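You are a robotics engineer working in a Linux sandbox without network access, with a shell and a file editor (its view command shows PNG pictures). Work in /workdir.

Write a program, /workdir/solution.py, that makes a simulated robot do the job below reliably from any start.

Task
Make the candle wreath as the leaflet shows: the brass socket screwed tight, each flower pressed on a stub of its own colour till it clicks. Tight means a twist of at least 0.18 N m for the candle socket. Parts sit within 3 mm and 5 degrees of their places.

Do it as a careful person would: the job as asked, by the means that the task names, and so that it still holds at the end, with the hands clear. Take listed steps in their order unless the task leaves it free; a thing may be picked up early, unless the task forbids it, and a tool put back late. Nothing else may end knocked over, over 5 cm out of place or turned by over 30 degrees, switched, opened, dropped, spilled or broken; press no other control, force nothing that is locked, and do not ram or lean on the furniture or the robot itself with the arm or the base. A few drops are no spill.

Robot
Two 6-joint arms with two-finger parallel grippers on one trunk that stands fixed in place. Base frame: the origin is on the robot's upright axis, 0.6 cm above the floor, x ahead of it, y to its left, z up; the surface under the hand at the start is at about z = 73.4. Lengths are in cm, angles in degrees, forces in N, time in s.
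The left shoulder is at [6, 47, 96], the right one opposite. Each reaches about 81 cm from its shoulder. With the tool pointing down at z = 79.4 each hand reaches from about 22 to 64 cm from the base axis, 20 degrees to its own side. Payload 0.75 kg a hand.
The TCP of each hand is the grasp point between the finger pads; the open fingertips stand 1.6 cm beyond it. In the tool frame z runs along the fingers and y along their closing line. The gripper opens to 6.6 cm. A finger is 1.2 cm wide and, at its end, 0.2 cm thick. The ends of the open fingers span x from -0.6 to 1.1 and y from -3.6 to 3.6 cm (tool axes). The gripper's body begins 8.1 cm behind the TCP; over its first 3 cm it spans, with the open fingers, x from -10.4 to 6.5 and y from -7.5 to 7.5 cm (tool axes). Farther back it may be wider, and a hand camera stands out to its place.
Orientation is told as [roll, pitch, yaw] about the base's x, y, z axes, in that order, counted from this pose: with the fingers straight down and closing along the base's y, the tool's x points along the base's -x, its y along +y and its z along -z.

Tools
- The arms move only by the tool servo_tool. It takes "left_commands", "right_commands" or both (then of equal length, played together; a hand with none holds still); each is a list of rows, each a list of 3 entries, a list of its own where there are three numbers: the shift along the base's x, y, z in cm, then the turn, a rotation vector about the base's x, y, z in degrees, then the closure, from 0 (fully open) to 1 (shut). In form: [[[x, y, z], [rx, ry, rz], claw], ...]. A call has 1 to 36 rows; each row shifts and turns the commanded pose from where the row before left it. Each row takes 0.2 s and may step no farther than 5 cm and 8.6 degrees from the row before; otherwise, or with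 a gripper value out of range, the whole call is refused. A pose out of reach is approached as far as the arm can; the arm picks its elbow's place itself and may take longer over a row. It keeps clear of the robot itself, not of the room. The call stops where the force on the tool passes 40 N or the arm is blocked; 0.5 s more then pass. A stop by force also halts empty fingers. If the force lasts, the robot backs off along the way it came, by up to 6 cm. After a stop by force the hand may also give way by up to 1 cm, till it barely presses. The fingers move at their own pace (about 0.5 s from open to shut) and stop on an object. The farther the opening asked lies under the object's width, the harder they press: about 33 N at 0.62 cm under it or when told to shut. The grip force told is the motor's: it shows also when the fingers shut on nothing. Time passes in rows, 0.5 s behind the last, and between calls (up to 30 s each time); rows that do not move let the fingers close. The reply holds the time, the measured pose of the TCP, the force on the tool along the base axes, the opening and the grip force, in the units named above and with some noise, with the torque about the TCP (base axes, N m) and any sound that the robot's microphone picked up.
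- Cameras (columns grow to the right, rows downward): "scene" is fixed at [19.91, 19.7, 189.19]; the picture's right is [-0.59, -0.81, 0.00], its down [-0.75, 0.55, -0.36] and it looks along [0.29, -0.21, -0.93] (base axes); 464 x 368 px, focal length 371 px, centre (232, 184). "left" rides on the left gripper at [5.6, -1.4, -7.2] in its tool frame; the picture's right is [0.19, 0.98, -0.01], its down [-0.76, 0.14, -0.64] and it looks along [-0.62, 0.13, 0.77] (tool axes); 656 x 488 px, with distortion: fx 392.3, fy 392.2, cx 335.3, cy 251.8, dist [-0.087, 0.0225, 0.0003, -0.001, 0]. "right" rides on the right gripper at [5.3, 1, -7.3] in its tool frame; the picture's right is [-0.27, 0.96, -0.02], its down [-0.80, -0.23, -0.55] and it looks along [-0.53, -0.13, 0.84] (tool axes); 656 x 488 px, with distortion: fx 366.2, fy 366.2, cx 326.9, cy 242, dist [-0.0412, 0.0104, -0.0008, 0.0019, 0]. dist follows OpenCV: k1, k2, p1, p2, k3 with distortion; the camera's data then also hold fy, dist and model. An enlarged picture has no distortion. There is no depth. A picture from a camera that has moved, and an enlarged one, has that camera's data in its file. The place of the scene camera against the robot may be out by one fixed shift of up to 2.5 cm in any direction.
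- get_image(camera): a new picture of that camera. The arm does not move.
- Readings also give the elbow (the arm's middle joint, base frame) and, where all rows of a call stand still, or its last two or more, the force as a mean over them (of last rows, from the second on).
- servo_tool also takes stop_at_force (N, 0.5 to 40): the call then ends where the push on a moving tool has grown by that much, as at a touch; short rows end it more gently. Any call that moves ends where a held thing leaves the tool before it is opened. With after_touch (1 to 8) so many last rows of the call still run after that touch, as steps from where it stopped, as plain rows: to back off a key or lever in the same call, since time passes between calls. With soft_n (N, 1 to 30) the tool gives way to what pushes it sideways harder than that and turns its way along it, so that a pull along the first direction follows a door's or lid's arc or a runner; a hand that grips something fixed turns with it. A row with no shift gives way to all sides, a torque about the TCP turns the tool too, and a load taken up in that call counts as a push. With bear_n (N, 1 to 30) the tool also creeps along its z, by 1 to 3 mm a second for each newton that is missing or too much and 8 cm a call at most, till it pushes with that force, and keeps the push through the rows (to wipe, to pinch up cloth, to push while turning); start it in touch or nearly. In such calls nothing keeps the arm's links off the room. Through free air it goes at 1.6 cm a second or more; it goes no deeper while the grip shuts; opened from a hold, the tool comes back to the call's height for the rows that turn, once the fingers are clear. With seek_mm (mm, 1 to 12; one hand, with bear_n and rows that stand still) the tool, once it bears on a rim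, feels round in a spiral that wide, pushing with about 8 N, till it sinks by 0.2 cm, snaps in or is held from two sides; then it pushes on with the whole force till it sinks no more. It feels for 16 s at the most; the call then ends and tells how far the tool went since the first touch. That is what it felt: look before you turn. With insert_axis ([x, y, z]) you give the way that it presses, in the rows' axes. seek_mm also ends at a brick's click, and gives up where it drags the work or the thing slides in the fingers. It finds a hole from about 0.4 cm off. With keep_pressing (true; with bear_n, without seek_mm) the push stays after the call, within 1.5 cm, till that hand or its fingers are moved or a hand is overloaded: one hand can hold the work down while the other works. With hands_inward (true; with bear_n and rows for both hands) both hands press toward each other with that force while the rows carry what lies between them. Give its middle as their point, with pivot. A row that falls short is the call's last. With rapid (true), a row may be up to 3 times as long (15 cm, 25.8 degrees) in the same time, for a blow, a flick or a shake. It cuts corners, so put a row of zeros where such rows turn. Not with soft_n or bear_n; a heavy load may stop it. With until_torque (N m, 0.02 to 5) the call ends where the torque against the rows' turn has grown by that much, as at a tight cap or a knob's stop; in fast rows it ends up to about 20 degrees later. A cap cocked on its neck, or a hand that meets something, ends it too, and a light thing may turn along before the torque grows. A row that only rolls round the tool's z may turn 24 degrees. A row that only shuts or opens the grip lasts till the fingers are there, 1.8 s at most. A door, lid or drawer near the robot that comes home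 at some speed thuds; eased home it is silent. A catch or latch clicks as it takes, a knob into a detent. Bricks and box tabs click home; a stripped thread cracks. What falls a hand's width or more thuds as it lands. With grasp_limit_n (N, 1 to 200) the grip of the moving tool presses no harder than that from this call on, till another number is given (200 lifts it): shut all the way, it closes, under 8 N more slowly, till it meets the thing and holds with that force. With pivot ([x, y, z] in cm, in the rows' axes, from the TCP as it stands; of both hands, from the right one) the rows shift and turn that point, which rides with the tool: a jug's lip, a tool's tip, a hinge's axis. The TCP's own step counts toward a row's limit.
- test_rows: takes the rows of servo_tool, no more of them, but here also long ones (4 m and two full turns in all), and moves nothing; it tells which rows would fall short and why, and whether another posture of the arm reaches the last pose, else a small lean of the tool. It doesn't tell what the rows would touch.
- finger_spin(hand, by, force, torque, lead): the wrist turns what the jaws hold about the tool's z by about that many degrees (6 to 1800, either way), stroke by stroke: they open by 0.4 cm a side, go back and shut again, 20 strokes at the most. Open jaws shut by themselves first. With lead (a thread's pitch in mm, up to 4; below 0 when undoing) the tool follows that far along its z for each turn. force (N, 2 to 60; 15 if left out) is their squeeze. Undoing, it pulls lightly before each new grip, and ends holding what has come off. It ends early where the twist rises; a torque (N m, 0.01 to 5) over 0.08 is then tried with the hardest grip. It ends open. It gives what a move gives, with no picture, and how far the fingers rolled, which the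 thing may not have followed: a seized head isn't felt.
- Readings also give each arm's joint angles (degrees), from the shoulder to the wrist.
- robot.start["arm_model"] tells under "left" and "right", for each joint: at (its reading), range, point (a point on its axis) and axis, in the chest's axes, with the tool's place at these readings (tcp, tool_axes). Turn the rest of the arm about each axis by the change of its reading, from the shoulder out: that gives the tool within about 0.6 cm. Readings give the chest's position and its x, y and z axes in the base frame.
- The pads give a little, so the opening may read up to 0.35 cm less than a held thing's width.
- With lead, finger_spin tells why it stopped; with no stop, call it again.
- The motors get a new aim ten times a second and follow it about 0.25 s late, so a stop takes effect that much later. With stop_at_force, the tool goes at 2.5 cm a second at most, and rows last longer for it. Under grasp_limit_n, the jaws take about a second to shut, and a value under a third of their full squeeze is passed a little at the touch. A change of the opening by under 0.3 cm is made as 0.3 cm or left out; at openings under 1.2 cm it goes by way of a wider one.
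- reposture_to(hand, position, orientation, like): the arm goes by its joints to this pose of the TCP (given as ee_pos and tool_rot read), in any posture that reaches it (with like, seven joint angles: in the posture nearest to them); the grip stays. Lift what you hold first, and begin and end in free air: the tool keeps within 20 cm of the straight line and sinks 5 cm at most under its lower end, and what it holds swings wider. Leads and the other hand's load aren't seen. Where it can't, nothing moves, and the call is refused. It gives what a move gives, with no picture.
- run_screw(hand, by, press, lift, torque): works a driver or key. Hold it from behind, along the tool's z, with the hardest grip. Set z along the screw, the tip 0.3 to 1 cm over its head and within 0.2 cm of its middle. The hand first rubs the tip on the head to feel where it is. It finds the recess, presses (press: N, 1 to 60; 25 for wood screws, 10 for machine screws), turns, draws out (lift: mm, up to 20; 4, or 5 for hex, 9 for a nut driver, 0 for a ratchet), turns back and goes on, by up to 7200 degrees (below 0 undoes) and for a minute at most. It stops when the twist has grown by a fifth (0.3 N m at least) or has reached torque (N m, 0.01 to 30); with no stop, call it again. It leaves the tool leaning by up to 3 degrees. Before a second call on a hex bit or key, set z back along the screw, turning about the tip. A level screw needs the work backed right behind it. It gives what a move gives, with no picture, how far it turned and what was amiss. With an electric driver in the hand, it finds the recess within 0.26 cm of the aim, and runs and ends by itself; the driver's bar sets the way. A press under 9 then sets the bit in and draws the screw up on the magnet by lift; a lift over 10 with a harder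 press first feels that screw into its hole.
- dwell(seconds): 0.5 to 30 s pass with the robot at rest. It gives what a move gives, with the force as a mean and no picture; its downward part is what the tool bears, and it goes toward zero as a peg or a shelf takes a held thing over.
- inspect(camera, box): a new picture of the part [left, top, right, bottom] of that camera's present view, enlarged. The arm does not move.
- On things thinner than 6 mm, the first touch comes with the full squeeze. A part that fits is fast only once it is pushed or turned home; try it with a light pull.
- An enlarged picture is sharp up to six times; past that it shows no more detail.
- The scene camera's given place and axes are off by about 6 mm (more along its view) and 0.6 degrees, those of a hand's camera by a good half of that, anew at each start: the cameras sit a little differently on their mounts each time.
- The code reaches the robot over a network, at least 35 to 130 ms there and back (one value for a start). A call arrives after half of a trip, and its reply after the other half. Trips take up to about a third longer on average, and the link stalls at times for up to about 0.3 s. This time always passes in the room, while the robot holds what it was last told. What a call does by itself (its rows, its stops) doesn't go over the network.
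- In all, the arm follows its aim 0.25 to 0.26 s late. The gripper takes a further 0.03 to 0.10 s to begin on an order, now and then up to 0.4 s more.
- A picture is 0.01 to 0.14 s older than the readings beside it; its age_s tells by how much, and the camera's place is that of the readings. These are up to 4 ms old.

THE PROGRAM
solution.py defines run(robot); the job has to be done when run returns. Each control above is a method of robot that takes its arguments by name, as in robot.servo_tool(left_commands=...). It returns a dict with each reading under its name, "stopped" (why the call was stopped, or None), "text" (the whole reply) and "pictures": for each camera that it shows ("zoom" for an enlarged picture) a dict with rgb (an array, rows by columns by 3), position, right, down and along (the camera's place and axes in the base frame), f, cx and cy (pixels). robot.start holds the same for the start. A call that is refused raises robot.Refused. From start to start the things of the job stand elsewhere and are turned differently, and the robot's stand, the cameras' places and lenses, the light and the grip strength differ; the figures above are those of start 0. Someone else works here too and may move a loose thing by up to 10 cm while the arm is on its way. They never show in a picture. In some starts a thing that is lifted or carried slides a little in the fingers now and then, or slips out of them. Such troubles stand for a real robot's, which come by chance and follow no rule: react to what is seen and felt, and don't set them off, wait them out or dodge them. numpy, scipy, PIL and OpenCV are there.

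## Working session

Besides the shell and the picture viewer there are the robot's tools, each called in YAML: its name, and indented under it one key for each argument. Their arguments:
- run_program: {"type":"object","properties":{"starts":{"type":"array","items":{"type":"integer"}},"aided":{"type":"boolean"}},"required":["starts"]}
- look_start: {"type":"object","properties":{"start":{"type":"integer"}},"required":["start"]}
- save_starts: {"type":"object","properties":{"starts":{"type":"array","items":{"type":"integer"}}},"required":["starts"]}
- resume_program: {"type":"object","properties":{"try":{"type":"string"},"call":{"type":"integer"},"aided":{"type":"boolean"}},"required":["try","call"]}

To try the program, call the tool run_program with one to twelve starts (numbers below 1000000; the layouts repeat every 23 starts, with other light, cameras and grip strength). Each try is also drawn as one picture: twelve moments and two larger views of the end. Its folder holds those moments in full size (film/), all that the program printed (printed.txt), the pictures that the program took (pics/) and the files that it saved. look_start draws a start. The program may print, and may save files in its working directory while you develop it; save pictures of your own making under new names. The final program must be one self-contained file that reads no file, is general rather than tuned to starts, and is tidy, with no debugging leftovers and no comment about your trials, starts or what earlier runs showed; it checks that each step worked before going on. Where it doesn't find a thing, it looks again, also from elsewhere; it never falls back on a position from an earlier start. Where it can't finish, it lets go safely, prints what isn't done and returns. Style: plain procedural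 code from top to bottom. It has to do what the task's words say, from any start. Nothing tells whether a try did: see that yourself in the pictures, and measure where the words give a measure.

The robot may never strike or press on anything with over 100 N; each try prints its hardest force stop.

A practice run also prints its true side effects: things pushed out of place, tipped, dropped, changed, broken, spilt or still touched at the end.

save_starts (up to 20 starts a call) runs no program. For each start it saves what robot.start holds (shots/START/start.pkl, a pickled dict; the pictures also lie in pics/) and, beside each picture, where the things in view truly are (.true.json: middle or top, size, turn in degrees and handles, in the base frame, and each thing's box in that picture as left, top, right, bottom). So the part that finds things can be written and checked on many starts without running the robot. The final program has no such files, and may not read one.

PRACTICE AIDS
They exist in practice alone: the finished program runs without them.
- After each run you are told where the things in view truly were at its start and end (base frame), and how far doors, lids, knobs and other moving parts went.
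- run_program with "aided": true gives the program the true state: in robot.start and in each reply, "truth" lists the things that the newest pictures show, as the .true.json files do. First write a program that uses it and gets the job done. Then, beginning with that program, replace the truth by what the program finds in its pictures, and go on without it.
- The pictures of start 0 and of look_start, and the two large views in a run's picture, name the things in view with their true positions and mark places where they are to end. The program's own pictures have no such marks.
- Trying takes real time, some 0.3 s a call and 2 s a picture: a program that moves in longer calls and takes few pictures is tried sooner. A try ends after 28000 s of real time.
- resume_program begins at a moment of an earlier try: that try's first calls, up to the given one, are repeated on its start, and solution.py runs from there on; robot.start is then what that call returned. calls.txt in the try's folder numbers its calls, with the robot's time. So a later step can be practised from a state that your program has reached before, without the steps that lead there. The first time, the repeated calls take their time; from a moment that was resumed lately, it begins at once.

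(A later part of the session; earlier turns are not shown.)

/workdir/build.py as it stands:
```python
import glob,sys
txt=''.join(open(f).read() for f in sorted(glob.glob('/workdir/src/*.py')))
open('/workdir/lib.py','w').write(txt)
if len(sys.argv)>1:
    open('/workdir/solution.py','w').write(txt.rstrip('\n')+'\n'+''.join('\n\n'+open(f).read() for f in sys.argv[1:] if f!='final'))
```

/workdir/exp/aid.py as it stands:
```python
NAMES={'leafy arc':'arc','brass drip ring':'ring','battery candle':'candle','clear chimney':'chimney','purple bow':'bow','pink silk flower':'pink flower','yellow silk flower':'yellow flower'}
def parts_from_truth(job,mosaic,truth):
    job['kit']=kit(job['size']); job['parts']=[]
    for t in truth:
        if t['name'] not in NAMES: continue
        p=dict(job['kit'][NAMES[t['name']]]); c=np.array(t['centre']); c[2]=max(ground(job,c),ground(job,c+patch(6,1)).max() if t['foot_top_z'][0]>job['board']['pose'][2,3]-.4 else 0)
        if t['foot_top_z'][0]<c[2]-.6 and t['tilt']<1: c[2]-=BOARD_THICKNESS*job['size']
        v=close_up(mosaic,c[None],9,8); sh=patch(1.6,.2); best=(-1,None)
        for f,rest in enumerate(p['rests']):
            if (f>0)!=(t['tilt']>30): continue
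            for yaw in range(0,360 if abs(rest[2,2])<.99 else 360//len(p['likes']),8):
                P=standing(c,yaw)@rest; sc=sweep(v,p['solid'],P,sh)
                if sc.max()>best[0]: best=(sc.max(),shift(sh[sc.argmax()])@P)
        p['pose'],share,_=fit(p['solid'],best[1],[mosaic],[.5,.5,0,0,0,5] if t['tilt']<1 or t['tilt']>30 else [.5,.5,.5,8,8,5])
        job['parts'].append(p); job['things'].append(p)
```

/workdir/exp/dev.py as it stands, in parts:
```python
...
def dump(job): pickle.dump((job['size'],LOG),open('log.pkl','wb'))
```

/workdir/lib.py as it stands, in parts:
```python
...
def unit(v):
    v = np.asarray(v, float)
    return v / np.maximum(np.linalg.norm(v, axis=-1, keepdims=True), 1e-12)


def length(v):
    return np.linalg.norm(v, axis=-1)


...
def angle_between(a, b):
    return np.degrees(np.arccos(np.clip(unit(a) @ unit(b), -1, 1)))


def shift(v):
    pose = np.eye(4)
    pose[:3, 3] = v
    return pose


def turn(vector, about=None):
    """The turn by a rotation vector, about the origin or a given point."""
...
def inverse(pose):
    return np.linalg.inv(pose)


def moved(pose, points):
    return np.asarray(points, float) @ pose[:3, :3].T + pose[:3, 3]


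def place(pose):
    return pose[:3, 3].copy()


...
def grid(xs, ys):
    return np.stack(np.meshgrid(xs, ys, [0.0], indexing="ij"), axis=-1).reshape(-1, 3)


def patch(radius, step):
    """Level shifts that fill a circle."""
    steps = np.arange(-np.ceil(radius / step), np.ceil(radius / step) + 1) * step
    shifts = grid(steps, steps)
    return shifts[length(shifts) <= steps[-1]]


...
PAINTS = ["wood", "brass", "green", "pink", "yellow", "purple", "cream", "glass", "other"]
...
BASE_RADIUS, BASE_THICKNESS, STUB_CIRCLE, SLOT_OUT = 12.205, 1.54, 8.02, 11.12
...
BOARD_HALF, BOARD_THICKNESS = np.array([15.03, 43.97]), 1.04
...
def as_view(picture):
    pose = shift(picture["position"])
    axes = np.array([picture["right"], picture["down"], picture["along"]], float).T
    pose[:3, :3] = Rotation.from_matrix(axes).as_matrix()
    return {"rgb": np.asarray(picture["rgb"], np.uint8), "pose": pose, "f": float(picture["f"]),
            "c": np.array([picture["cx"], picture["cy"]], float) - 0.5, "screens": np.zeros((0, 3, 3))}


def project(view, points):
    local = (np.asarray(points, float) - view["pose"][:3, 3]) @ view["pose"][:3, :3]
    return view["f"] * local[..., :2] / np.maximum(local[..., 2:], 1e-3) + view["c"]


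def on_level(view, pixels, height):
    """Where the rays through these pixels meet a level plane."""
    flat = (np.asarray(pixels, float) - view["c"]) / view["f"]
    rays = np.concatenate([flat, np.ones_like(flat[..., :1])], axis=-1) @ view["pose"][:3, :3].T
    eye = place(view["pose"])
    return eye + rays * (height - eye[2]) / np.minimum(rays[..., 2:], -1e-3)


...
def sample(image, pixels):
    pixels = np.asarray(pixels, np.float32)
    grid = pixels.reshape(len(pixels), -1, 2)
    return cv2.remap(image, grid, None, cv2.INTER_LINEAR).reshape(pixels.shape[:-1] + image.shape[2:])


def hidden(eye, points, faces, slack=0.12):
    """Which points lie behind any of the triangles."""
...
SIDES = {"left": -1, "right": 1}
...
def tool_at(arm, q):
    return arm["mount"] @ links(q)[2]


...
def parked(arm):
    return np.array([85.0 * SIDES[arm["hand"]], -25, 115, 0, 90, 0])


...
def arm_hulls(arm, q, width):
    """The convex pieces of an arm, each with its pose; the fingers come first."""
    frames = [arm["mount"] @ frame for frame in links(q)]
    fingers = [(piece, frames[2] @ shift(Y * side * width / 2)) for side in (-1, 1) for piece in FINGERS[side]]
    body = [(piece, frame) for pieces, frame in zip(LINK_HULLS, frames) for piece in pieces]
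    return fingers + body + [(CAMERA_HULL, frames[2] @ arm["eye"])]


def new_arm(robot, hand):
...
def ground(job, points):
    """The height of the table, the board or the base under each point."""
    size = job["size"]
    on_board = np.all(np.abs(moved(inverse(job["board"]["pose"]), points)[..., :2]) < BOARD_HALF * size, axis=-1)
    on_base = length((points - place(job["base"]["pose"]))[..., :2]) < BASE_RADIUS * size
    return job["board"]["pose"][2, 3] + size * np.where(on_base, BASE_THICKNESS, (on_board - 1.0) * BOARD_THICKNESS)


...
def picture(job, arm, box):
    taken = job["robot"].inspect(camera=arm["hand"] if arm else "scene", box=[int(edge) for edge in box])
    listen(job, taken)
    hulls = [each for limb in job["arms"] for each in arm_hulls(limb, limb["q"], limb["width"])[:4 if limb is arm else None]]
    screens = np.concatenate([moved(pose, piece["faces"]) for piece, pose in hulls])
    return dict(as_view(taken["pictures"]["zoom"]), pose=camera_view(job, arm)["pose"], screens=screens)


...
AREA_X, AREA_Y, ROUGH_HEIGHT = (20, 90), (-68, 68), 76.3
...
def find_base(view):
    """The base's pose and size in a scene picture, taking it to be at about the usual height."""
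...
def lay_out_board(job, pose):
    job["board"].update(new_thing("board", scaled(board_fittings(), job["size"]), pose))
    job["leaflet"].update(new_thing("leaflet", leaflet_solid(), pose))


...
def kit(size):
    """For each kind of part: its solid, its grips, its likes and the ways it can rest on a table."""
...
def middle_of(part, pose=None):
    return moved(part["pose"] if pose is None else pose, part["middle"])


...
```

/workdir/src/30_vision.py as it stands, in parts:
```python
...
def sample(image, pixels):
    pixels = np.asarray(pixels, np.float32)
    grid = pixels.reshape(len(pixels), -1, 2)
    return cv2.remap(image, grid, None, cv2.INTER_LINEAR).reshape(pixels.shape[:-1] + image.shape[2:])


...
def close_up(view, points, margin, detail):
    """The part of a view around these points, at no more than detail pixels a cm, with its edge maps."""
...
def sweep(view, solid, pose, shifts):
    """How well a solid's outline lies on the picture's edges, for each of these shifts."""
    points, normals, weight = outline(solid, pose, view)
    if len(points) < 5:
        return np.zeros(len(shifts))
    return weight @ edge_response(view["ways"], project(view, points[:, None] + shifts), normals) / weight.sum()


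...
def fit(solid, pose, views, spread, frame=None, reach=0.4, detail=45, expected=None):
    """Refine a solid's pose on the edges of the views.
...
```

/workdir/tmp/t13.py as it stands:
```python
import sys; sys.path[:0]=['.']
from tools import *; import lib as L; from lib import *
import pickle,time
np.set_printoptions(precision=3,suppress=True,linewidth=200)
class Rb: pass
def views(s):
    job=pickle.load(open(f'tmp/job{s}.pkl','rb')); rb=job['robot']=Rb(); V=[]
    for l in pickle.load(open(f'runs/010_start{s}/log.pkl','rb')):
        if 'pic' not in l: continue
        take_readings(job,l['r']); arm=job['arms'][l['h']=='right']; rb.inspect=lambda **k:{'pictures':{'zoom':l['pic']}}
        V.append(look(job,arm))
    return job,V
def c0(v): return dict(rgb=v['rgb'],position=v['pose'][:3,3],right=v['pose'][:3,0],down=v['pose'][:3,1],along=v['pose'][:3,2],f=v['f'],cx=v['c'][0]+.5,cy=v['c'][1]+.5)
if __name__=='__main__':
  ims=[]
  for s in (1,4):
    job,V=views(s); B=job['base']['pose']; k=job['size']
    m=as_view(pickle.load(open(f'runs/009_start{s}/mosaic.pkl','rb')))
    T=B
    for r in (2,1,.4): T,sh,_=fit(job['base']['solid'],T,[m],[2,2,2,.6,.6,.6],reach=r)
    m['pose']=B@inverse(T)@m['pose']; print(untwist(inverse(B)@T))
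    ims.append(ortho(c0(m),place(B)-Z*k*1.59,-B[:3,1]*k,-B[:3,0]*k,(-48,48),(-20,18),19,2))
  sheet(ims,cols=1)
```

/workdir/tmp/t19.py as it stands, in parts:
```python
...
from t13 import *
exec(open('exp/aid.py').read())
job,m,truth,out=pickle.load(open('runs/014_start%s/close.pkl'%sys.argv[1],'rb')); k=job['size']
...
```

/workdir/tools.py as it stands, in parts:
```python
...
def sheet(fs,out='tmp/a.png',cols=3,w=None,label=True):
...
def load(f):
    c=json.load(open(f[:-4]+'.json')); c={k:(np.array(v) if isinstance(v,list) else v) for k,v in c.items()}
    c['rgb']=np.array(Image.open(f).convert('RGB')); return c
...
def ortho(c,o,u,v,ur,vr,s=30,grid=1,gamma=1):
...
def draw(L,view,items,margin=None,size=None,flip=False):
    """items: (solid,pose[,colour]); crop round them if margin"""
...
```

resume_program:
  try: "022_start4"
  call: 202

```text
start 4: the program ran to its end; ended at 474 s after 36 calls; force stops 0; side effects: wreath socket is still touched; picture: runs/023_start4/film.png
truly, at the start (base frame, cm): leafy arc middle [47.9, 34.1, 75.9], turned 180.0 degrees; leafy arc middle [61.9, 8.6, 77.0], turned -124.0 degrees; leafy arc middle [60.9, -29.9, 77.0], turned -91.0 degrees; leafy arc middle [66.8, -43.9, 77.0], turned 141.0 degrees; brass drip ring middle [45.8, 14.6, 76.5], turned -29.0 degrees; battery candle middle [36.4, -42.0, 78.6], turned 36.0 degrees; clear chimney middle [45.2, -44.4, 80.9], turned 90.0 degrees; purple bow middle [61.0, 34.3, 77.1], turned -79.0 degrees; pink silk flower middle [41.7, -31.9, 77.4], turned 80.0 degrees; yellow silk flower middle [36.5, -4.7, 76.4], turned -54.0 degrees; pink silk flower middle [38.8, 25.8, 76.4], turned 0.0 degrees; yellow silk flower middle [50.8, -32.1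, 77.4], turned 115.0 degrees; pink silk flower middle [71.4, 30.2, 76.4], turned -136.0 degrees; yellow silk flower middle [49.2, -55.5, 76.4], turned 63.0 degrees; pink silk flower middle [69.7, 19.0, 76.4], turned -22.0 degrees; yellow silk flower middle [49.6, 8.6, 77.4], turned -30.0 degrees
truly, at the end (base frame, cm): leafy arc middle [47.9, 34.1, 75.9], turned 180.0 degrees; leafy arc middle [62.0, 8.6, 77.0], turned -124.0 degrees; leafy arc middle [60.9, -29.9, 77.0], turned -91.0 degrees; leafy arc middle [66.8, -43.9, 77.0], turned 141.0 degrees; brass drip ring middle [50.4, -12.2, 78.0], turned -129.0 degrees; battery candle middle [36.4, -42.0, 78.6], turned 36.0 degrees; clear chimney middle [45.2, -44.4, 80.9], turned 90.0 degrees; purple bow middle [61.0, 34.3, 77.1], turned -79.0 degrees; pink silk flower middle [41.7, -31.9, 77.4], turned 80.0 degrees; yellow silk flower middle [36.5, -4.7, 76.4], turned -54.0 degrees; pink silk flower middle [38.8, 25.8, 76.4], turned 0.0 degrees; yellow silk flower middle [50.8, -32.1, 77.4], turned 115.0 degrees; pink silk flower middle [71.4, 30.2, 76.4], turned -136.0 degrees; yellow silk flower middle [49.2, -55.5, 76.4], turned 63.0 degrees; pink silk flower middle [69.7, 19.0, 76.4], turned -22.0 degrees; yellow silk flower middle [49.8, 8.7, 77.4], turned -32.0 degrees
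96]
yaw -1.9759450629071305
      push 5 z80.47 [ 0.    0.01 -0.02] [-0.1  0.1 -0. ] [-4.5 -4.2  8.9]
turn -147.5 [-2.9 -3.8  8.3] 0.35 [ 50.37 -12.77  80.46] 2.96 33.1
turn -144.0 [-2.  -3.1  7.1] 0.3 [ 50.34 -12.79  80.45] 2.96 32.5
turn -140.7 [-3.2 -3.9  7.6] 0.28 [ 50.32 -12.79  80.41] 2.96 32.7
turn -137.9 [ 0.1 -1.8  5.3] 0.25 [ 50.33 -12.75  80.39] 2.96 33.2
turn -134.9 [ 0.7 -0.8  7.7] 0.26 [ 50.32 -12.75  80.36] 2.96 33.0
turn -131.3 [-5.9 -4.9  6.5] 0.22 [ 50.31 -12.77  80.32] 2.93 32.6
turn -128.4 [ 5.   3.5 10.1] 0.18 [ 50.31 -12.76  80.28] 2.93 31.9
turn -125.8 [ 0.3 -1.1  7.1] 0.24 [ 50.29 -12.76  80.24] 2.93 31.8
turn -123.5 [-5.  -5.3  6.9] 0.37 [ 50.25 -12.75  80.23] 2.93 32.5
turn -120.4 [7.3 3.8 9.3] 0.34 [ 50.26 -12.73  80.19] 2.96 33.3
turn -117.6 [ 6.5  4.4 10. ] 0.34 [ 50.22 -12.71  80.19] 2.96 32.8
turn -114.1 [4.1 1.9 9.7] 0.28 [ 50.2  -12.69  80.17] 2.96 32.5
    fit[1] base [-0.   -0.01  0.01 -0.13 -0.09 -0.04] [0.78] at [0. 0. 0.] tilt 0.1 w [2.96]
yaw -2.0125201037809854
fast -77.2 [5.4 4.9 3.5] 0.31 [ 50.28 -12.6   79.97] 2.96 32.7
fast -39.7 [-1.9 -2.5  4.2] 0.19 [ 50.14 -12.82  79.89] 2.96 32.6
fast -3.4 [3.3 1.3 4.1] 0.28 [ 50.1  -12.89  79.8 ] 2.93 31.8
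fast 34.0 [-1.5  0.   8.1] 0.23 [ 49.69 -12.67  79.75] 2.77 26.5
    fit[2] base [ 0.12  0.16 -0.    0.34  0.22 -4.04] [0.72] at [-0. -0.  0.] tilt 0.3 w [2.77]
yaw -6.0475530893859855
      push 5 z79.74 [-0.01 -0.01 -0.01] [ 0.  -0.1 -0.2] [-2.7 -2.2  8.3]
back 33.0 [-2.3 -2.6  9.6] -0.25 [ 49.66 -12.69  79.74] 2.74 32.6
back 30.4 [ 0.1  0.2 10.7] -0.32 [ 49.67 -12.72  79.74] 2.74 32.1
back 27.6 [-0.4 -1.7 11. ] -0.4 [ 49.66 -12.79  79.76] 2.74 32.4
back 26.5 [ 0.2  0.  11.3] -0.64 [ 49.67 -12.81  79.76] 2.74 32.0
back 23.7 [-2.3 -3.  13.1] -0.75 [ 49.67 -12.83  79.75] 2.74 33.0
back 19.0 [-2.9 -3.3 10.2] -0.46 [ 49.67 -12.83  79.75] 2.74 31.9
back 14.7 [-0.8 -1.5 10.7] -0.24 [ 49.7  -12.88  79.76] 2.74 32.7
back 10.5 [ 1.5 -1.9 12.2] -0.02 [ 49.72 -12.92  79.75] 2.74 33.0
back 7.3 [ 0.5 -1.5 11.5] -0.05 [ 49.75 -12.95  79.75] 2.74 32.3
back 4.4 [ 1.2 -1.2 11.6] -0.04 [ 49.76 -12.99  79.74] 2.74 32.2
back 1.4 [-0.1  0.  12. ] -0.05 [ 49.79 -13.02  79.74] 2.74 32.6
back -1.7 [ 5.8  2.6 13. ] 0.0 [ 49.83 -13.05  79.72] 2.74 32.2
back -4.3 [-6.4 -7.8  9.7] -0.09 [ 49.84 -13.08  79.73] 2.74 31.5
back -7.6 [ 3.2  1.  13.9] -0.06 [ 49.9  -13.09  79.7 ] 2.74 32.5
    fit[3] base [ 0.    0.11 -0.04 -0.14  0.04  0.56] [0.74] at [0. 0. 0.] tilt 0.2 w [2.74]
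yaw -5.484631239690153
```

```bash
cd /workdir
cat > tmp/off.py <<'E'
import sys,os; sys.path[:0]=['.','tmp']
from t13 import *
def offline(s):
    f=f'tmp/off{s}.pkl'
    m=as_view(pickle.load(open(f'runs/009_start{s}/mosaic.pkl','rb')))
    if not os.path.exists(f): pickle.dump(find_base(m),open(f,'wb'))
    pose,k=pickle.load(open(f,'rb'))
    rb=Rb(); rb.start=pickle.load(open(f'shots/{s}/start.pkl','rb'))
    job={'robot':rb,'arms':[new_arm(rb,h) for h in SIDES],'board':{},'leaflet':{},'scene':m,'base':{},'clutter':np.zeros((0,3)),'heard':'','size':k}
    job['things']=[job['base'],job['board'],job['leaflet']]
    for a in job['arms']: a.update(q=parked(a),width=6.6,tool=tool_at(a,parked(a)))
    m['screens']=np.concatenate([moved(P,p['faces']) for a in job['arms'] for p,P in arm_hulls(a,a['q'],6.6)])
    job['kit']=kit(k); job['base'].update(job['kit']['base'],pose=pose); lay_out_board(job,pose@shift(-Z*BASE_THICKNESS*k))
    return job,m
def truth(s):
    return json.load(open(glob.glob(f'shots/{s}/pics/*scene.true.json')[0]))
E
cat > tmp/t22.py <<'E'
from off import *
ims=[]
for s in range(12):
    m=as_view(pickle.load(open(f'runs/009_start{s}/mosaic.pkl','rb')))
    ims.append(ortho(c0(m),[0,0,75],-Y,-X,(-70,70),(-92,-18),4,0))
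sheet(ims,cols=3)
print(json.dumps(truth(6))[:900])
E
python3 tmp/t22.py
```

```text
{"time_s": 0.0, "things": [{"name": "leafy arc", "centre": [69.4, 41.3, 76.6], "size": [13.1, 5.1, 2.1], "yaw": 104.0, "tilt": 18, "foot_top_z": [74.8, 78.4], "box": [74, 173, 117, 198]}, {"name": "leafy arc", "centre": [63.3, 19.1, 76.9], "size": [13.1, 5.1, 2.1], "yaw": -104.0, "tilt": 0, "foot_top_z": [75.9, 78.0], "box": [149, 179, 193, 197]}, {"name": "leafy arc", "centre": [64.4, -17.1, 76.9], "size": [13.1, 5.1, 2.1], "yaw": -136.0, "tilt": 0, "foot_top_z": [75.9, 78.0], "box": [268, 147, 305, 174]}, {"name": "leafy arc", "centre": [65.9, -42.0, 76.9], "size": [13.1, 5.1, 2.1], "yaw": -164.0, "tilt": 0, "foot_top_z": [75.9, 78.0], "box": [347, 121, 375, 156]}, {"name": "brass drip ring", "centre": [59.2, 49.4, 75.5], "size": [5.6, 5.6, 1.2], "yaw": 157.0, "tilt": 0, "foot_top_z": [74.8, 76.1], "box": [64, 215, 84, 234]}, {"name": "battery candle", "centre": [52.3, -48.8, 78.7], "s
```

View /workdir/tmp/a.png

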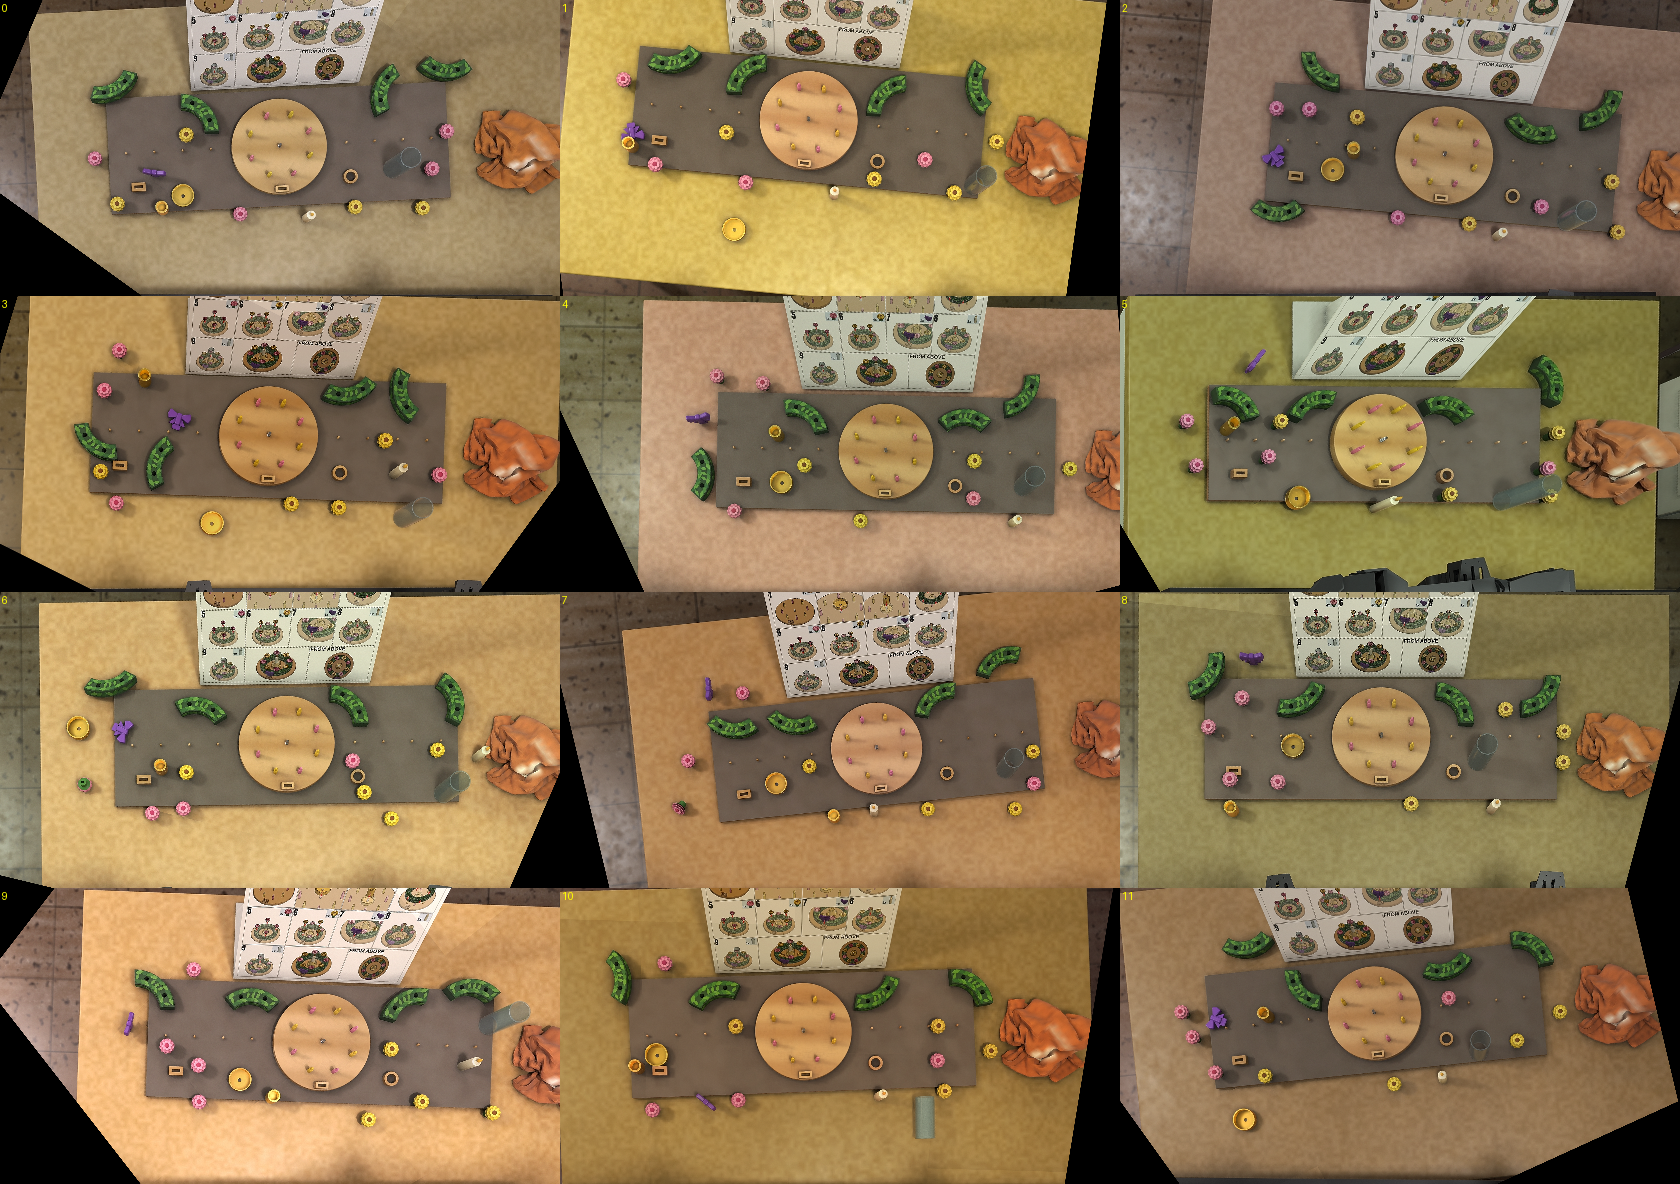

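```bash
cd /workdir && cat > tmp/t23.py <<'E'
from off import *
exec(open('exp/aid.py').read().replace('patch(1.6,.2)','patch(2.4,.25)'))
out={}
for s in range(12):
    job,m=offline(s); T=truth(s)['things']; dz=job['board']['pose'][2,3]-BOARD_THICKNESS*job['size']-min(t['foot_top_z'][0] for t in T if t['name'] in NAMES)
    for t in T:
        c=np.array(t['centre']); t['centre']=on_level(m,project(m,c),c[2]+dz); t['foot_top_z']=np.array(t['foot_top_z'])+dz
    parts_from_truth(job,m,T); rgb=cv2.GaussianBlur(m['rgb'],(0,0),1).astype(np.float32); eye=place(m['pose'])
    col=lambda P:np.log(sample(rgb,project(m,P))+8)
    B=job['board']['pose']; d={}
    d['board']=col(moved(B,grid(np.arange(-12,13),np.r_[-38:-14,14:38])))
    lf=job['leaflet']['solid']; P=moved(B,lf['skin'][(lf['normal'][:,0]<-.5)&(lf['skin'][:,2]<12)]); c=col(P); c=c[c.sum(1)>np.percentile(c.sum(1),50)]; d['paper']=c
    d['table']=col(moved(B,grid(np.arange(-28,-20),np.arange(-30,30))))
    d['wood']=col(moved(job['base']['pose'],patch(10,1)))
    for p in job['parts']:
        S=p['solid']; P=moved(p['pose'],S['skin']); ok=(((eye-P)*(S['normal']@p['pose'][:3,:3].T)).sum(1)>20)&~hidden(eye,P,moved(p['pose'],S['faces']))
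        for i in set(S['paint'][ok]):
            n=PAINTS[i]
            if n=='other' or (n=='brass' and p['kind']=='candle') or (n=='green' and p['kind']!='arc'): continue
            d[n]=np.r_[d.get(n,np.zeros((0,3))),col(P[ok&(S['paint']==i)])]
    out[s]=d
pickle.dump(out,open('tmp/cols.pkl','wb'))
E
time python3 tmp/t23.py; cat > tmp/t24.py <<'E'
import pickle,numpy as np
np.set_printoptions(precision=2,suppress=True,linewidth=220)
out=pickle.load(open('tmp/cols.pkl','rb')); M=np.array([[1,-1,0],[0,1,-1],[1/3,1/3,1/3]]).T
for ref in (None,'board','paper'):
    print('ref',ref)
    for n in ['board','paper','table','wood','brass','green','pink','yellow','purple','cream','glass']:
        D=[(d[n]-(np.median(d[ref],0) if ref else 0))@M for d in out.values() if n in d]; med=np.array([np.median(x,0) for x in D]); A=np.concatenate(D)
        print(' %-7s'%n,len(D),'med',med.mean(0),'sd',med.std(0),'p10',np.percentile(A,10,0),'p90',np.percentile(A,90,0))
E
python3 tmp/t24.py
```

```text
ref None
 board   12 med [0.12 0.15 4.59] sd [0.04 0.04 0.08] p10 [0.03 0.09 4.28] p90 [0.19 0.44 4.73]
 paper   12 med [0.04 0.1  5.26] sd [0.04 0.05 0.08] p10 [-0.02  0.03  5.11] p90 [0.09 0.13 5.37]
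 table   12 med [0.17 0.4  4.99] sd [0.07 0.15 0.15] p10 [0.07 0.22 4.79] p90 [0.25 0.62 5.2 ]
 wood    12 med [0.24 0.41 4.98] sd [0.05 0.07 0.09] p10 [0.17 0.3  4.79] p90 [0.32 0.54 5.15]
 brass   12 med [0.23 0.85 4.86] sd [0.04 0.1  0.14] p10 [0.16 0.65 4.32] p90 [0.37 1.15 5.1 ]
 green   12 med [-0.31  0.56  4.18] sd [0.03 0.07 0.08] p10 [-0.42  0.35  3.64] p90 [-0.16  0.77  4.58]
 pink    12 med [ 0.48 -0.1   5.04] sd [0.06 0.04 0.1 ] p10 [ 0.35 -0.16  4.65] p90 [ 0.59 -0.03  5.24]
 yellow  12 med [0.16 0.92 4.89] sd [0.05 0.15 0.1 ] p10 [0.08 0.66 4.57] p90 [0.24 1.19 5.12]
 purple  12 med [ 0.43 -0.55  4.57] sd [0.05 0.11 0.22] p10 [ 0.3  -0.74  4.11] p90 [ 0.52 -0.23  4.9 ]
 cream   12 med [0.14 0.3  4.94] sd [0.05 0.05 0.08] p10 [0.04 0.17 4.59] p90 [0.22 0.39 5.31]
 glass   12 med [0.02 0.15 4.53] sd [0.05 0.07 0.16] p10 [-0.05  0.05  4.33] p90 [0.12 0.28 4.77]
ref board
 board   12 med [ 0.   -0.01  0.  ] sd [0.   0.01 0.  ] p10 [-0.07 -0.03 -0.29] p90 [0.02 0.28 0.06]
 paper   12 med [-0.07 -0.06  0.68] sd [0.01 0.02 0.04] p10 [-0.09 -0.09  0.54] p90 [-0.05 -0.03  0.73]
 table   12 med [0.06 0.24 0.4 ] sd [0.05 0.12 0.11] p10 [-0.01  0.05  0.23] p90 [0.13 0.45 0.54]
 wood    12 med [0.13 0.25 0.4 ] sd [0.02 0.06 0.05] p10 [0.08 0.16 0.24] p90 [0.18 0.37 0.53]
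 brass   12 med [0.11 0.69 0.28] sd [0.04 0.08 0.11] p10 [ 0.04  0.51 -0.26] p90 [0.25 0.98 0.49]
 green   12 med [-0.43  0.4  -0.41] sd [0.02 0.05 0.05] p10 [-0.53  0.2  -0.93] p90 [-0.28  0.59 -0.01]
 pink    12 med [ 0.36 -0.27  0.45] sd [0.03 0.03 0.05] p10 [ 0.27 -0.31  0.08] p90 [ 0.44 -0.21  0.63]
 yellow  12 med [0.05 0.76 0.31] sd [0.03 0.13 0.06] p10 [-0.01  0.52 -0.02] p90 [0.09 1.01 0.51]
 purple  12 med [ 0.31 -0.72 -0.01] sd [0.04 0.11 0.21] p10 [ 0.2  -0.88 -0.46] p90 [ 0.38 -0.39  0.28]
 cream   12 med [0.03 0.14 0.35] sd [0.03 0.03 0.06] p10 [-0.06  0.02 -0.01] p90 [0.09 0.22 0.73]
 glass   12 med [-0.1  -0.01 -0.05] sd [0.04 0.05 0.13] p10 [-0.14 -0.07 -0.22] p90 [-0.02  0.1   0.15]
ref paper
 board   12 med [ 0.08  0.05 -0.68] sd [0.01 0.02 0.04] p10 [ 0.01  0.02 -0.97] p90 [ 0.11  0.34 -0.59]
 paper   12 med [-0.  0.  0.] sd [0. 0. 0.] p10 [-0.01 -0.01 -0.13] p90 [0.01 0.01 0.03]
 table   12 med [ 0.13  0.3  -0.28] sd [0.05 0.12 0.11] p10 [ 0.07  0.12 -0.43] p90 [ 0.21  0.51 -0.13]
 wood    12 med [ 0.2   0.32 -0.28] sd [0.02 0.05 0.04] p10 [ 0.16  0.24 -0.44] p90 [ 0.26  0.43 -0.15]
 brass   12 med [ 0.19  0.75 -0.4 ] sd [0.04 0.08 0.11] p10 [ 0.12  0.57 -0.93] p90 [ 0.33  1.05 -0.18]
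 green   12 med [-0.35  0.47 -1.08] sd [0.02 0.04 0.04] p10 [-0.46  0.27 -1.61] p90 [-0.2   0.66 -0.69]
 pink    12 med [ 0.44 -0.2  -0.23] sd [0.03 0.04 0.05] p10 [ 0.34 -0.26 -0.6 ] p90 [ 0.52 -0.14 -0.04]
 yellow  12 med [ 0.12  0.83 -0.37] sd [0.02 0.14 0.06] p10 [ 0.06  0.58 -0.68] p90 [ 0.17  1.08 -0.17]
 purple  12 med [ 0.39 -0.65 -0.69] sd [0.03 0.11 0.21] p10 [ 0.27 -0.81 -1.13] p90 [ 0.45 -0.32 -0.4 ]
 cream   12 med [ 0.1   0.2  -0.32] sd [0.04 0.03 0.07] p10 [ 0.02  0.09 -0.68] p90 [0.17 0.28 0.05]
 glass   12 med [-0.02  0.05 -0.73] sd [0.04 0.06 0.15] p10 [-0.06 -0.01 -0.91] p90 [ 0.05  0.17 -0.52]
real	0m42.855s
user	1m7.923s
sys	0m2.868s
```

```bash
cd /workdir && cat > src/62_finding.py <<'E'
# ---------------------------------------------------------------- finding the loose parts
# A hue is red against green, green against blue and lightness, on a log scale and measured from the board's grey.

HUES = {"brass": ([0.13, 0.72, 0.2], [0.13, 0.28, 0.7]), "green": ([-0.42, 0.4, -0.4], [0.17, 0.3, 0.8]),
        "pink": ([0.36, -0.25, 0.3], [0.15, 0.15, 0.6]), "yellow": ([0.05, 0.8, 0.25], [0.1, 0.3, 0.5]),
        "purple": ([0.3, -0.7, -0.1], [0.15, 0.27, 0.7]), "cream": ([0.03, 0.14, 0.4], [0.1, 0.15, 0.5]),
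        "glass": ([-0.09, 0.04, 0.0], [0.08, 0.17, 0.4])}


def hue_of(rgb):
    return np.log(rgb + np.float32(8)) @ np.float32([[1, 0, 1 / 3], [-1, 1, 1 / 3], [0, -1, 1 / 3]])


def likeness(job, view, points, paint):
    """How much the picture looks like this paint at these points, from 0 to 1."""
    usual, spread = HUES[paint]
    hue = hue_of(sample(view["rgb"], project(view, points))) - job["grey"]
    return np.exp(-0.5 * (((hue - usual) / spread) ** 2).sum(-1))


def match(job, view, solid, pose, shifts):
    """How well a solid's outline and paint agree with a scene picture, for each of these shifts."""
    eye = moved(inverse(pose), place(view["pose"]))
    names = np.array(PAINTS)[solid["paint"]]
    i = np.flatnonzero(((unit(eye - solid["skin"]) * solid["normal"]).sum(1) > 0.2) & np.isin(names, list(HUES)))
    i = i[::len(i) // 50 + 1]
    i = i[~hidden(eye, solid["skin"][i], solid["faces"])]
    points = moved(pose, solid["skin"][i])[:, None] + shifts
    colour = sum(likeness(job, view, points[names[i] == name], name).sum(0) for name in set(names[i])) / max(len(i), 1)
    return sweep(view, solid, pose, shifts) * np.minimum(colour / 0.6, 1)


def rub_out(view, faces):
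    """Take what these triangles cover out of a view."""
    covered = np.zeros(view["rgb"].shape[:2], np.uint8)
    for corners in np.clip(project(view, faces), -1e4, 1e4).round().astype(np.int32):
        cv2.fillConvexPoly(covered, corners, 1)
    view["rgb"] = view["rgb"] * (1 - covered)[..., None]
    view["ways"][cv2.dilate(covered, np.ones((3, 3), np.uint8)) > 0] = 0


def resting_poses(model, step):
    return [turn(Z * yaw) @ rest for rest in model["rests"]
            for yaw in range(0, 360 if abs(rest[2, 2]) < 0.99 else 360 // len(model["likes"]), step)]


def candidates(job, view, spots, model, count):
    """The likeliest resting poses for one kind of part."""
    busy = cv2.GaussianBlur(length(view["ways"]), (0, 0), 0.8 * view["per_cm"])
    paint = max(HUES, key=lambda name: np.sum(model["solid"]["paint"] == PAINTS.index(name)))
    around = spots[:, None] + Z * 1.5 + patch(1.4, 0.7)
    spots = spots[(sample(busy, project(view, spots + Z * 1.5)) > 0.2)
                  & (likeness(job, view, around.transpose(1, 0, 2), paint).mean(0) > 0.12)]
    tiles, found = spots[:, :2] // 9, []
    for tile in np.unique(tiles, axis=0):
        here = spots[np.all(tiles == tile, axis=1)]
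        for pose in resting_poses(model, 10 if model["radius"] > 5 else 15):
            scores = match(job, view, model["solid"], shift(here.mean(0)) @ pose, here - here.mean(0))
            for _ in range(3):
                found.append((scores.max(), shift(here[scores.argmax()]) @ pose))
                scores[length(here - here[scores.argmax()]) < 2.5] = 0
    chosen = []
    for score, pose in sorted(found, key=lambda each: -each[0]):
        alike = [each for each in chosen if length(middle_of(model, pose) - middle_of(model, each)) < 3]
        if score > 0.08 and len(chosen) < count and all(abs(each[2, 2] - pose[2, 2]) > 0.1 for each in alike):
            chosen.append(pose)
    return chosen


def find_parts(job, mosaic, wanted):
    """Find so many loose parts of each kind in a scene picture."""
    spots = grid(np.arange(*AREA_X, 0.35), np.arange(*AREA_Y, 0.35))
    spots[:, 2] = ground(job, spots)
    coarse, fine = close_up(mosaic, spots, 6, 6), close_up(mosaic, spots, 6, 10)
    known = [thing for thing in job["things"] if thing is not job["base"]]
    for view in (coarse, fine):
        rub_out(view, np.concatenate([moved(thing["pose"], thing["solid"]["faces"]) for thing in known]))
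    rated = []
    for kind in set(wanted):
        model = job["kit"][kind]
        for pose in candidates(job, coarse, spots, model, 3 * wanted.count(kind) + 4):
            tilt = 8 if kind == "arc" else 0.5
            pose = fit(model["solid"], pose, [mosaic], [0.5, 0.5, tilt / 20, tilt, tilt, 6], shift(middle_of(model, pose)), 0.5)[0]
            rated.append(dict(model, pose=pose, score=match(job, fine, model["solid"], pose, np.zeros((1, 3)))[0]))
    parts, wanted = [], list(wanted)
    job["rated"] = rated
    for part in sorted(rated, key=lambda each: -each["score"]):
        if part["kind"] in wanted and part["score"] > 0.15 and not any(overlap(part, each) for each in parts):
            parts.append(part)
            wanted.remove(part["kind"])
    return parts


def overlap(one, two):
    def within(a, b):
        planes = b["hull"]["planes"] @ inverse(b["pose"]) @ a["pose"]
        return np.mean((a["solid"]["skin"] @ planes[:, :3].T + planes[:, 3]).max(1) < 0)
    return within(one, two) + within(two, one) > 0.25


E
python3 - <<'E'
p='/workdir/src/30_vision.py'; s=open(p).read()
s=s.replace('''    pixels = np.asarray(pixels, np.float32)
    grid = pixels.reshape(len(pixels), -1, 2)
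    return cv2.remap(image, grid, None, cv2.INTER_LINEAR).reshape(pixels.shape[:-1] + image.shape[2:])
''','''    count = pixels.size // 2
    values = cv2.remap(image, np.resize(pixels.astype(np.float32), (count // 256 + 1, 256, 2)), None, cv2.INTER_LINEAR)
    return values.reshape(-1, *image.shape[2:])[:count].reshape(pixels.shape[:-1] + image.shape[2:])
''')
open(p,'w').write(s)
E
python3 build.py; cat > tmp/t25.py <<'E'
from off import *
exec(open('exp/aid.py').read())
W=['ring','socket','bow','candle','chimney']+['arc','pink flower','yellow flower']*4
for s in map(int,sys.argv[1:]):
    job,m=offline(s); t0=time.time()
    job['grey']=np.median(hue_of(sample(m['rgb'],project(m,moved(job['board']['pose'],grid(np.arange(-12,13),np.r_[-38:-14,14:38]))))),0)
    parts=find_parts(job,m,W); T=[t for t in truth(s)['things'] if t['name'] in NAMES]
    print(s,len(parts),'%.0fs'%(time.time()-t0))
    for kd in dict.fromkeys(W):
        o=[]
        for p in sorted(job['rated'],key=lambda p:-p['score']):
            if p['kind']!=kd: continue
            took=any(p is x for x in parts)
            if not took and any(overlap(p,x) and x['kind']==kd for x in parts): o.append('(%.2f)'%p['score']); continue
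            d=[(length(project(m,middle_of(p))-project(m,np.array(t['centre'])))/13,t['tilt']) for t in T if NAMES[t['name']]==kd]; d,tl=min(d) if d else (0,0); tilt=angle_between(p['pose'][:3,2],Z)
            o.append(('%.2f'%p['score']+(' BAD%s'%middle_of(p).round(0) if d>3 else '')+(' tilt%d/%d'%(tilt,tl) if abs(tilt-tl)>4 else '')) if took else '[%.2f%s]'%(p['score'],'o'*any(overlap(p,x) for x in parts)))
        print('   %-14s'%kd,' '.join(o[:W.count(kd)+3]))
    pickle.dump([(p['kind'],p['pose']) for p in parts],open(f'tmp/parts{s}.pkl','wb'))
E
export OMP_NUM_THREADS=1 OPENBLAS_NUM_THREADS=1; (python3 tmp/t25.py 0 1 2 > tmp/o1 2>&1 & python3 tmp/t25.py 5 6 7 > tmp/o2 2>&1; wait); cat tmp/o1 tmp/o2
```

```text
0 17 48s
   ring           0.94 [0.24] [0.23] [0.21o]
   socket         0.83 [0.49o] [0.48o] (0.47)
   bow            0.78 (0.18) (0.11)
   candle         0.86 [0.38] [0.38] [0.35]
   chimney        0.79 (0.31) [0.30o] (0.28)
   arc            0.91 0.89 0.89 tilt14/10 0.83 (0.39) (0.39) (0.38)
   pink flower    0.73 0.71 0.68 0.67 (0.59) (0.56) (0.56)
   yellow flower  0.74 0.70 0.66 0.65 (0.55) [0.50o] (0.50)
1 17 39s
   ring           0.89 [0.52] [0.46] [0.43]
   socket         [0.57o] [0.51o] 0.51 [0.48o]
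   bow            0.57 (0.35) [0.12] [0.10]
   candle         0.61 [0.36] [0.34] [0.34]
   chimney        0.77 (0.22) (0.22) (0.19)
   arc            0.91 0.90 0.86 0.78 tilt4/0 (0.38) (0.37) (0.33)
   pink flower    0.72 0.70 0.70 0.69 (0.57) (0.54) (0.46)
   yellow flower  0.72 0.70 0.64 0.60 (0.52) (0.48) (0.45)
2 17 27s
   ring           0.92 (0.49) [0.32] [0.18o]
   socket         0.81 [0.49o] [0.47o] (0.45)
   bow            0.65 [0.43] [0.09]
   candle         0.88 (0.38) [0.33] [0.32]
   chimney        0.79 (0.27) (0.25) [0.21]
   arc            0.90 0.89 0.89 0.85 (0.45) (0.42) (0.41)
   pink flower    0.70 0.68 0.66 0.65 (0.53) (0.52) (0.49)
   yellow flower  0.69 0.64 0.64 0.58 (0.55) (0.48) [0.44o]
5 17 63s
   ring           0.92 (0.68) (0.55) [0.35o]
   socket         0.64 (0.57) [0.46o] (0.45)
   bow            0.73 [0.09]
   candle         0.86 (0.78) [0.32] [0.31]
   chimney        0.73 (0.49) [0.41] [0.38]
   arc            0.90 0.90 0.83 0.78 (0.35) (0.30) (0.29)
   pink flower    0.76 0.68 0.66 0.65 (0.62) (0.59) (0.52)
   yellow flower  0.67 0.64 0.63 [0.50o] [0.40o] (0.38) [0.38o]
6 17 42s
   ring           0.90 [0.52] (0.45) [0.17o]
   socket         0.65 [0.47o] (0.37) [0.34o]
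   bow            0.65 [0.38] [0.08]
   candle         0.83 [0.38] [0.36] [0.30]
   chimney        0.83 [0.42] [0.36] (0.34)
   arc            0.90 tilt22/18 0.87 0.86 0.84 (0.35) (0.34) (0.33)
   pink flower    0.81 0.75 0.74 0.71 (0.49) (0.44) (0.39)
   yellow flower  0.69 0.69 0.64 0.61 [0.53o] [0.50o] (0.43)
7 17 39s
   ring           0.94 (0.44) [0.38] [0.19o]
   socket         0.89 [0.58o] [0.45o] [0.44o]
   bow            0.71 [0.10]
   candle         0.67 [0.40] [0.35] [0.34]
   chimney        0.82 (0.37) [0.37] (0.22)
   arc            0.92 0.90 0.88 0.87 (0.29) (0.28) (0.27)
   pink flower    0.74 0.68 0.67 0.66 (0.60) (0.57) (0.43)
   yellow flower  0.70 0.68 0.67 0.66 [0.59o] (0.47) (0.44)
```

```bash
cd /workdir; export OMP_NUM_THREADS=1 OPENBLAS_NUM_THREADS=1; (python3 tmp/t25.py 3 4 8 > tmp/o1 2>&1 & python3 tmp/t25.py 9 10 11 > tmp/o2 2>&1; wait); cat tmp/o1 tmp/o2
cat >> tmp/off.py <<'E'
def with_parts(s):
    job,m=offline(s); job['grey']=np.median(hue_of(sample(m['rgb'],project(m,moved(job['board']['pose'],grid(np.arange(-12,13),np.r_[-38:-14,14:38]))))),0)
    job['parts']=[dict(job['kit'][k],pose=P) for k,P in pickle.load(open(f'tmp/parts{s}.pkl','rb'))]; job['things']+=job['parts']; job['mosaic']=m; return job,m
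E
cat > tmp/t26.py <<'E'
from off import *
ims=[]
for s,kd in [(1,'socket'),(5,'chimney'),(10,'socket'),(10,'bow')]:
    job,m=with_parts(s); c=[middle_of(p) for p in job['parts'] if p['kind']==kd][0]
    ims.append(draw(L,m,[(p['solid'],p['pose']) for p in job['parts'] if length(middle_of(p)-c)<(12 if s==5 else 8)],2,400))
sheet(ims,cols=4)
E
python3 tmp/t26.py
```

```text
3 17 53s
   ring           0.81 (0.41) [0.29] [0.27]
   socket         0.49 tilt179/0 [0.45o] [0.44o] [0.41o]
   bow            0.66 [0.39] (0.07)
   candle         0.87 [0.41] [0.38] [0.37]
   chimney        0.89 (0.41) [0.30o] [0.29]
   arc            0.93 0.92 0.89 0.87 (0.44) (0.41) (0.35)
   pink flower    0.74 0.68 0.68 0.66 (0.59) (0.55) (0.55)
   yellow flower  0.63 0.62 0.61 0.61 (0.46) (0.43) [0.40o]
4 17 30s
   ring           0.91 (0.53) [0.45] [0.23]
   socket         0.61 (0.51) [0.47o] [0.43o]
   bow            0.63 [0.16]
   candle         0.90 [0.36] [0.34] [0.33]
   chimney        0.77 [0.35] [0.27] [0.27]
   arc            0.93 0.87 0.86 0.85 (0.36) (0.36) (0.33)
   pink flower    0.69 0.65 0.62 0.60 (0.55) (0.55) (0.49)
   yellow flower  0.73 0.68 0.68 0.63 (0.48) (0.47) (0.47)
8 17 43s
   ring           0.92 (0.45) [0.33] [0.17o]
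   socket         0.63 (0.49) [0.47o] (0.41)
   bow            0.65 [0.17]
   candle         0.88 [0.41] [0.34] [0.34]
   chimney        0.78 [0.35] [0.33] [0.30]
   arc            0.92 0.91 0.86 0.84 (0.45) (0.37) (0.36)
   pink flower    0.67 0.63 0.61 (0.57) (0.54) (0.50) 0.40
   yellow flower  0.63 0.62 0.59 0.54 (0.46) (0.44) [0.41o]
9 17 44s
   ring           0.93 (0.32) [0.26] [0.24]
   socket         0.69 tilt179/0 (0.45) [0.40o] [0.40o]
   bow            0.76 (0.09)
   candle         0.83 (0.42) [0.41] [0.35]
   chimney        0.81 (0.57) (0.25) [0.20]
   arc            0.89 0.87 0.86 0.84 tilt4/0 (0.44) (0.36) (0.34)
   pink flower    0.75 0.70 0.70 0.68 (0.53) (0.40) (0.35)
   yellow flower  0.62 0.56 0.52 (0.48) 0.44 (0.44) [0.37o]
10 17 40s
   ring           0.83 [0.45] (0.29) [0.23]
   socket         0.49 [0.47o] [0.47o] [0.46o]
   bow            0.84
   candle         0.91 [0.41] [0.39] [0.38]
   chimney        0.50 [0.27] [0.23o] [0.22]
   arc            0.90 0.87 0.84 0.79 (0.27) (0.27) (0.25)
   pink flower    0.74 0.70 BAD[37. 47. 76.] 0.69 0.68 (0.60) (0.53) (0.51)
   yellow flower  0.64 0.64 0.59 0.51 [0.48o] (0.48) (0.47)
11 17 35s
   ring           0.84 [0.65] (0.33) [0.23o]
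   socket         [0.58o] [0.48o] 0.48 [0.45o]
   bow            0.69 [0.48]
   candle         0.83 [0.37] [0.37] [0.33]
   chimney        0.76 (0.30) (0.28) [0.23]
   arc            0.93 0.92 0.87 0.85 tilt4/0 (0.39) (0.37) (0.35)
   pink flower    0.69 0.67 0.66 0.62 (0.60) (0.59) (0.57)
   yellow flower  0.71 0.68 0.66 0.65 (0.54) (0.52) (0.49)
```

View /workdir/tmp/a.png

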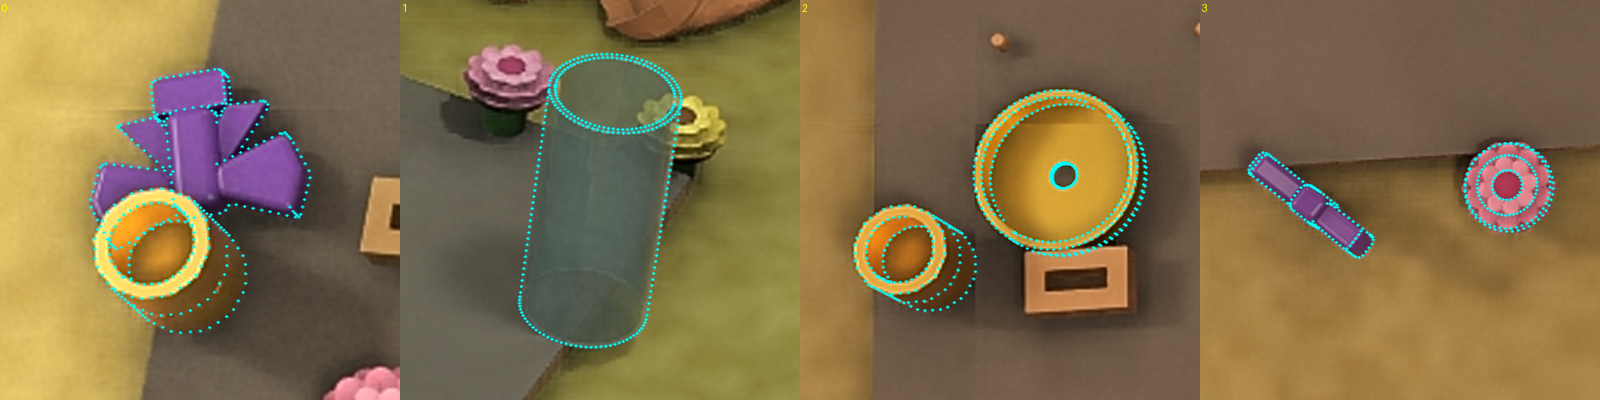

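```bash
cd /workdir && cat > tmp/t26.py <<'E'
from off import *
ims=[]
for s in range(12):
    job,m=with_parts(s); p=[p for p in job['parts'] if p['kind']=='socket'][0]; u=project(m,middle_of(p)).astype(int)
    ims.append(cv2.resize(m['rgb'][u[1]-45:u[1]+45,u[0]-45:u[0]+45],None,fx=2.6,fy=2.6,interpolation=cv2.INTER_CUBIC))
    v=close_up(m,middle_of(p)[None],6,10); o=[]
    for P in (p['pose'],p['pose']@turn(X*180,Z*1.83*job['size'])):
        P=fit(p['solid'],P,[m],[.5,.5,0,0,0,6])[0]; o.append((int(P[2,2].round()),sweep(v,p['solid'],P,np.zeros((1,3))).round(2),match(job,v,p['solid'],P,np.zeros((1,3))).round(2)))
    print(s,o)
sheet(ims,cols=6)
E
python3 tmp/t26.py
```

```text
0 [(1, array([0.83]), array([0.83])), (-1, array([0.77]), array([0.]))]
1 [(1, array([0.81]), array([0.5])), (-1, array([0.71]), array([0.42]))]
2 [(1, array([0.84]), array([0.84])), (-1, array([0.75]), array([0.46]))]
3 [(-1, array([0.76]), array([0.47])), (1, array([0.84]), array([0.46]))]
4 [(1, array([0.84]), array([0.64])), (-1, array([0.75]), array([0.49]))]
5 [(1, array([0.85]), array([0.67])), (-1, array([0.77]), array([0.56]))]
6 [(1, array([0.86]), array([0.66])), (-1, array([0.79]), array([0.36]))]
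7 [(1, array([0.89]), array([0.89])), (-1, array([0.86]), array([0.]))]
8 [(1, array([0.86]), array([0.7])), (-1, array([0.77]), array([0.56]))]
9 [(-1, array([0.73]), array([0.73])), (1, array([0.82]), array([0.44]))]
10 [(1, array([0.87]), array([0.51])), (-1, array([0.76]), array([0.27]))]
11 [(1, array([0.84]), array([0.45])), (-1, array([0.76]), array([0.41]))]
```

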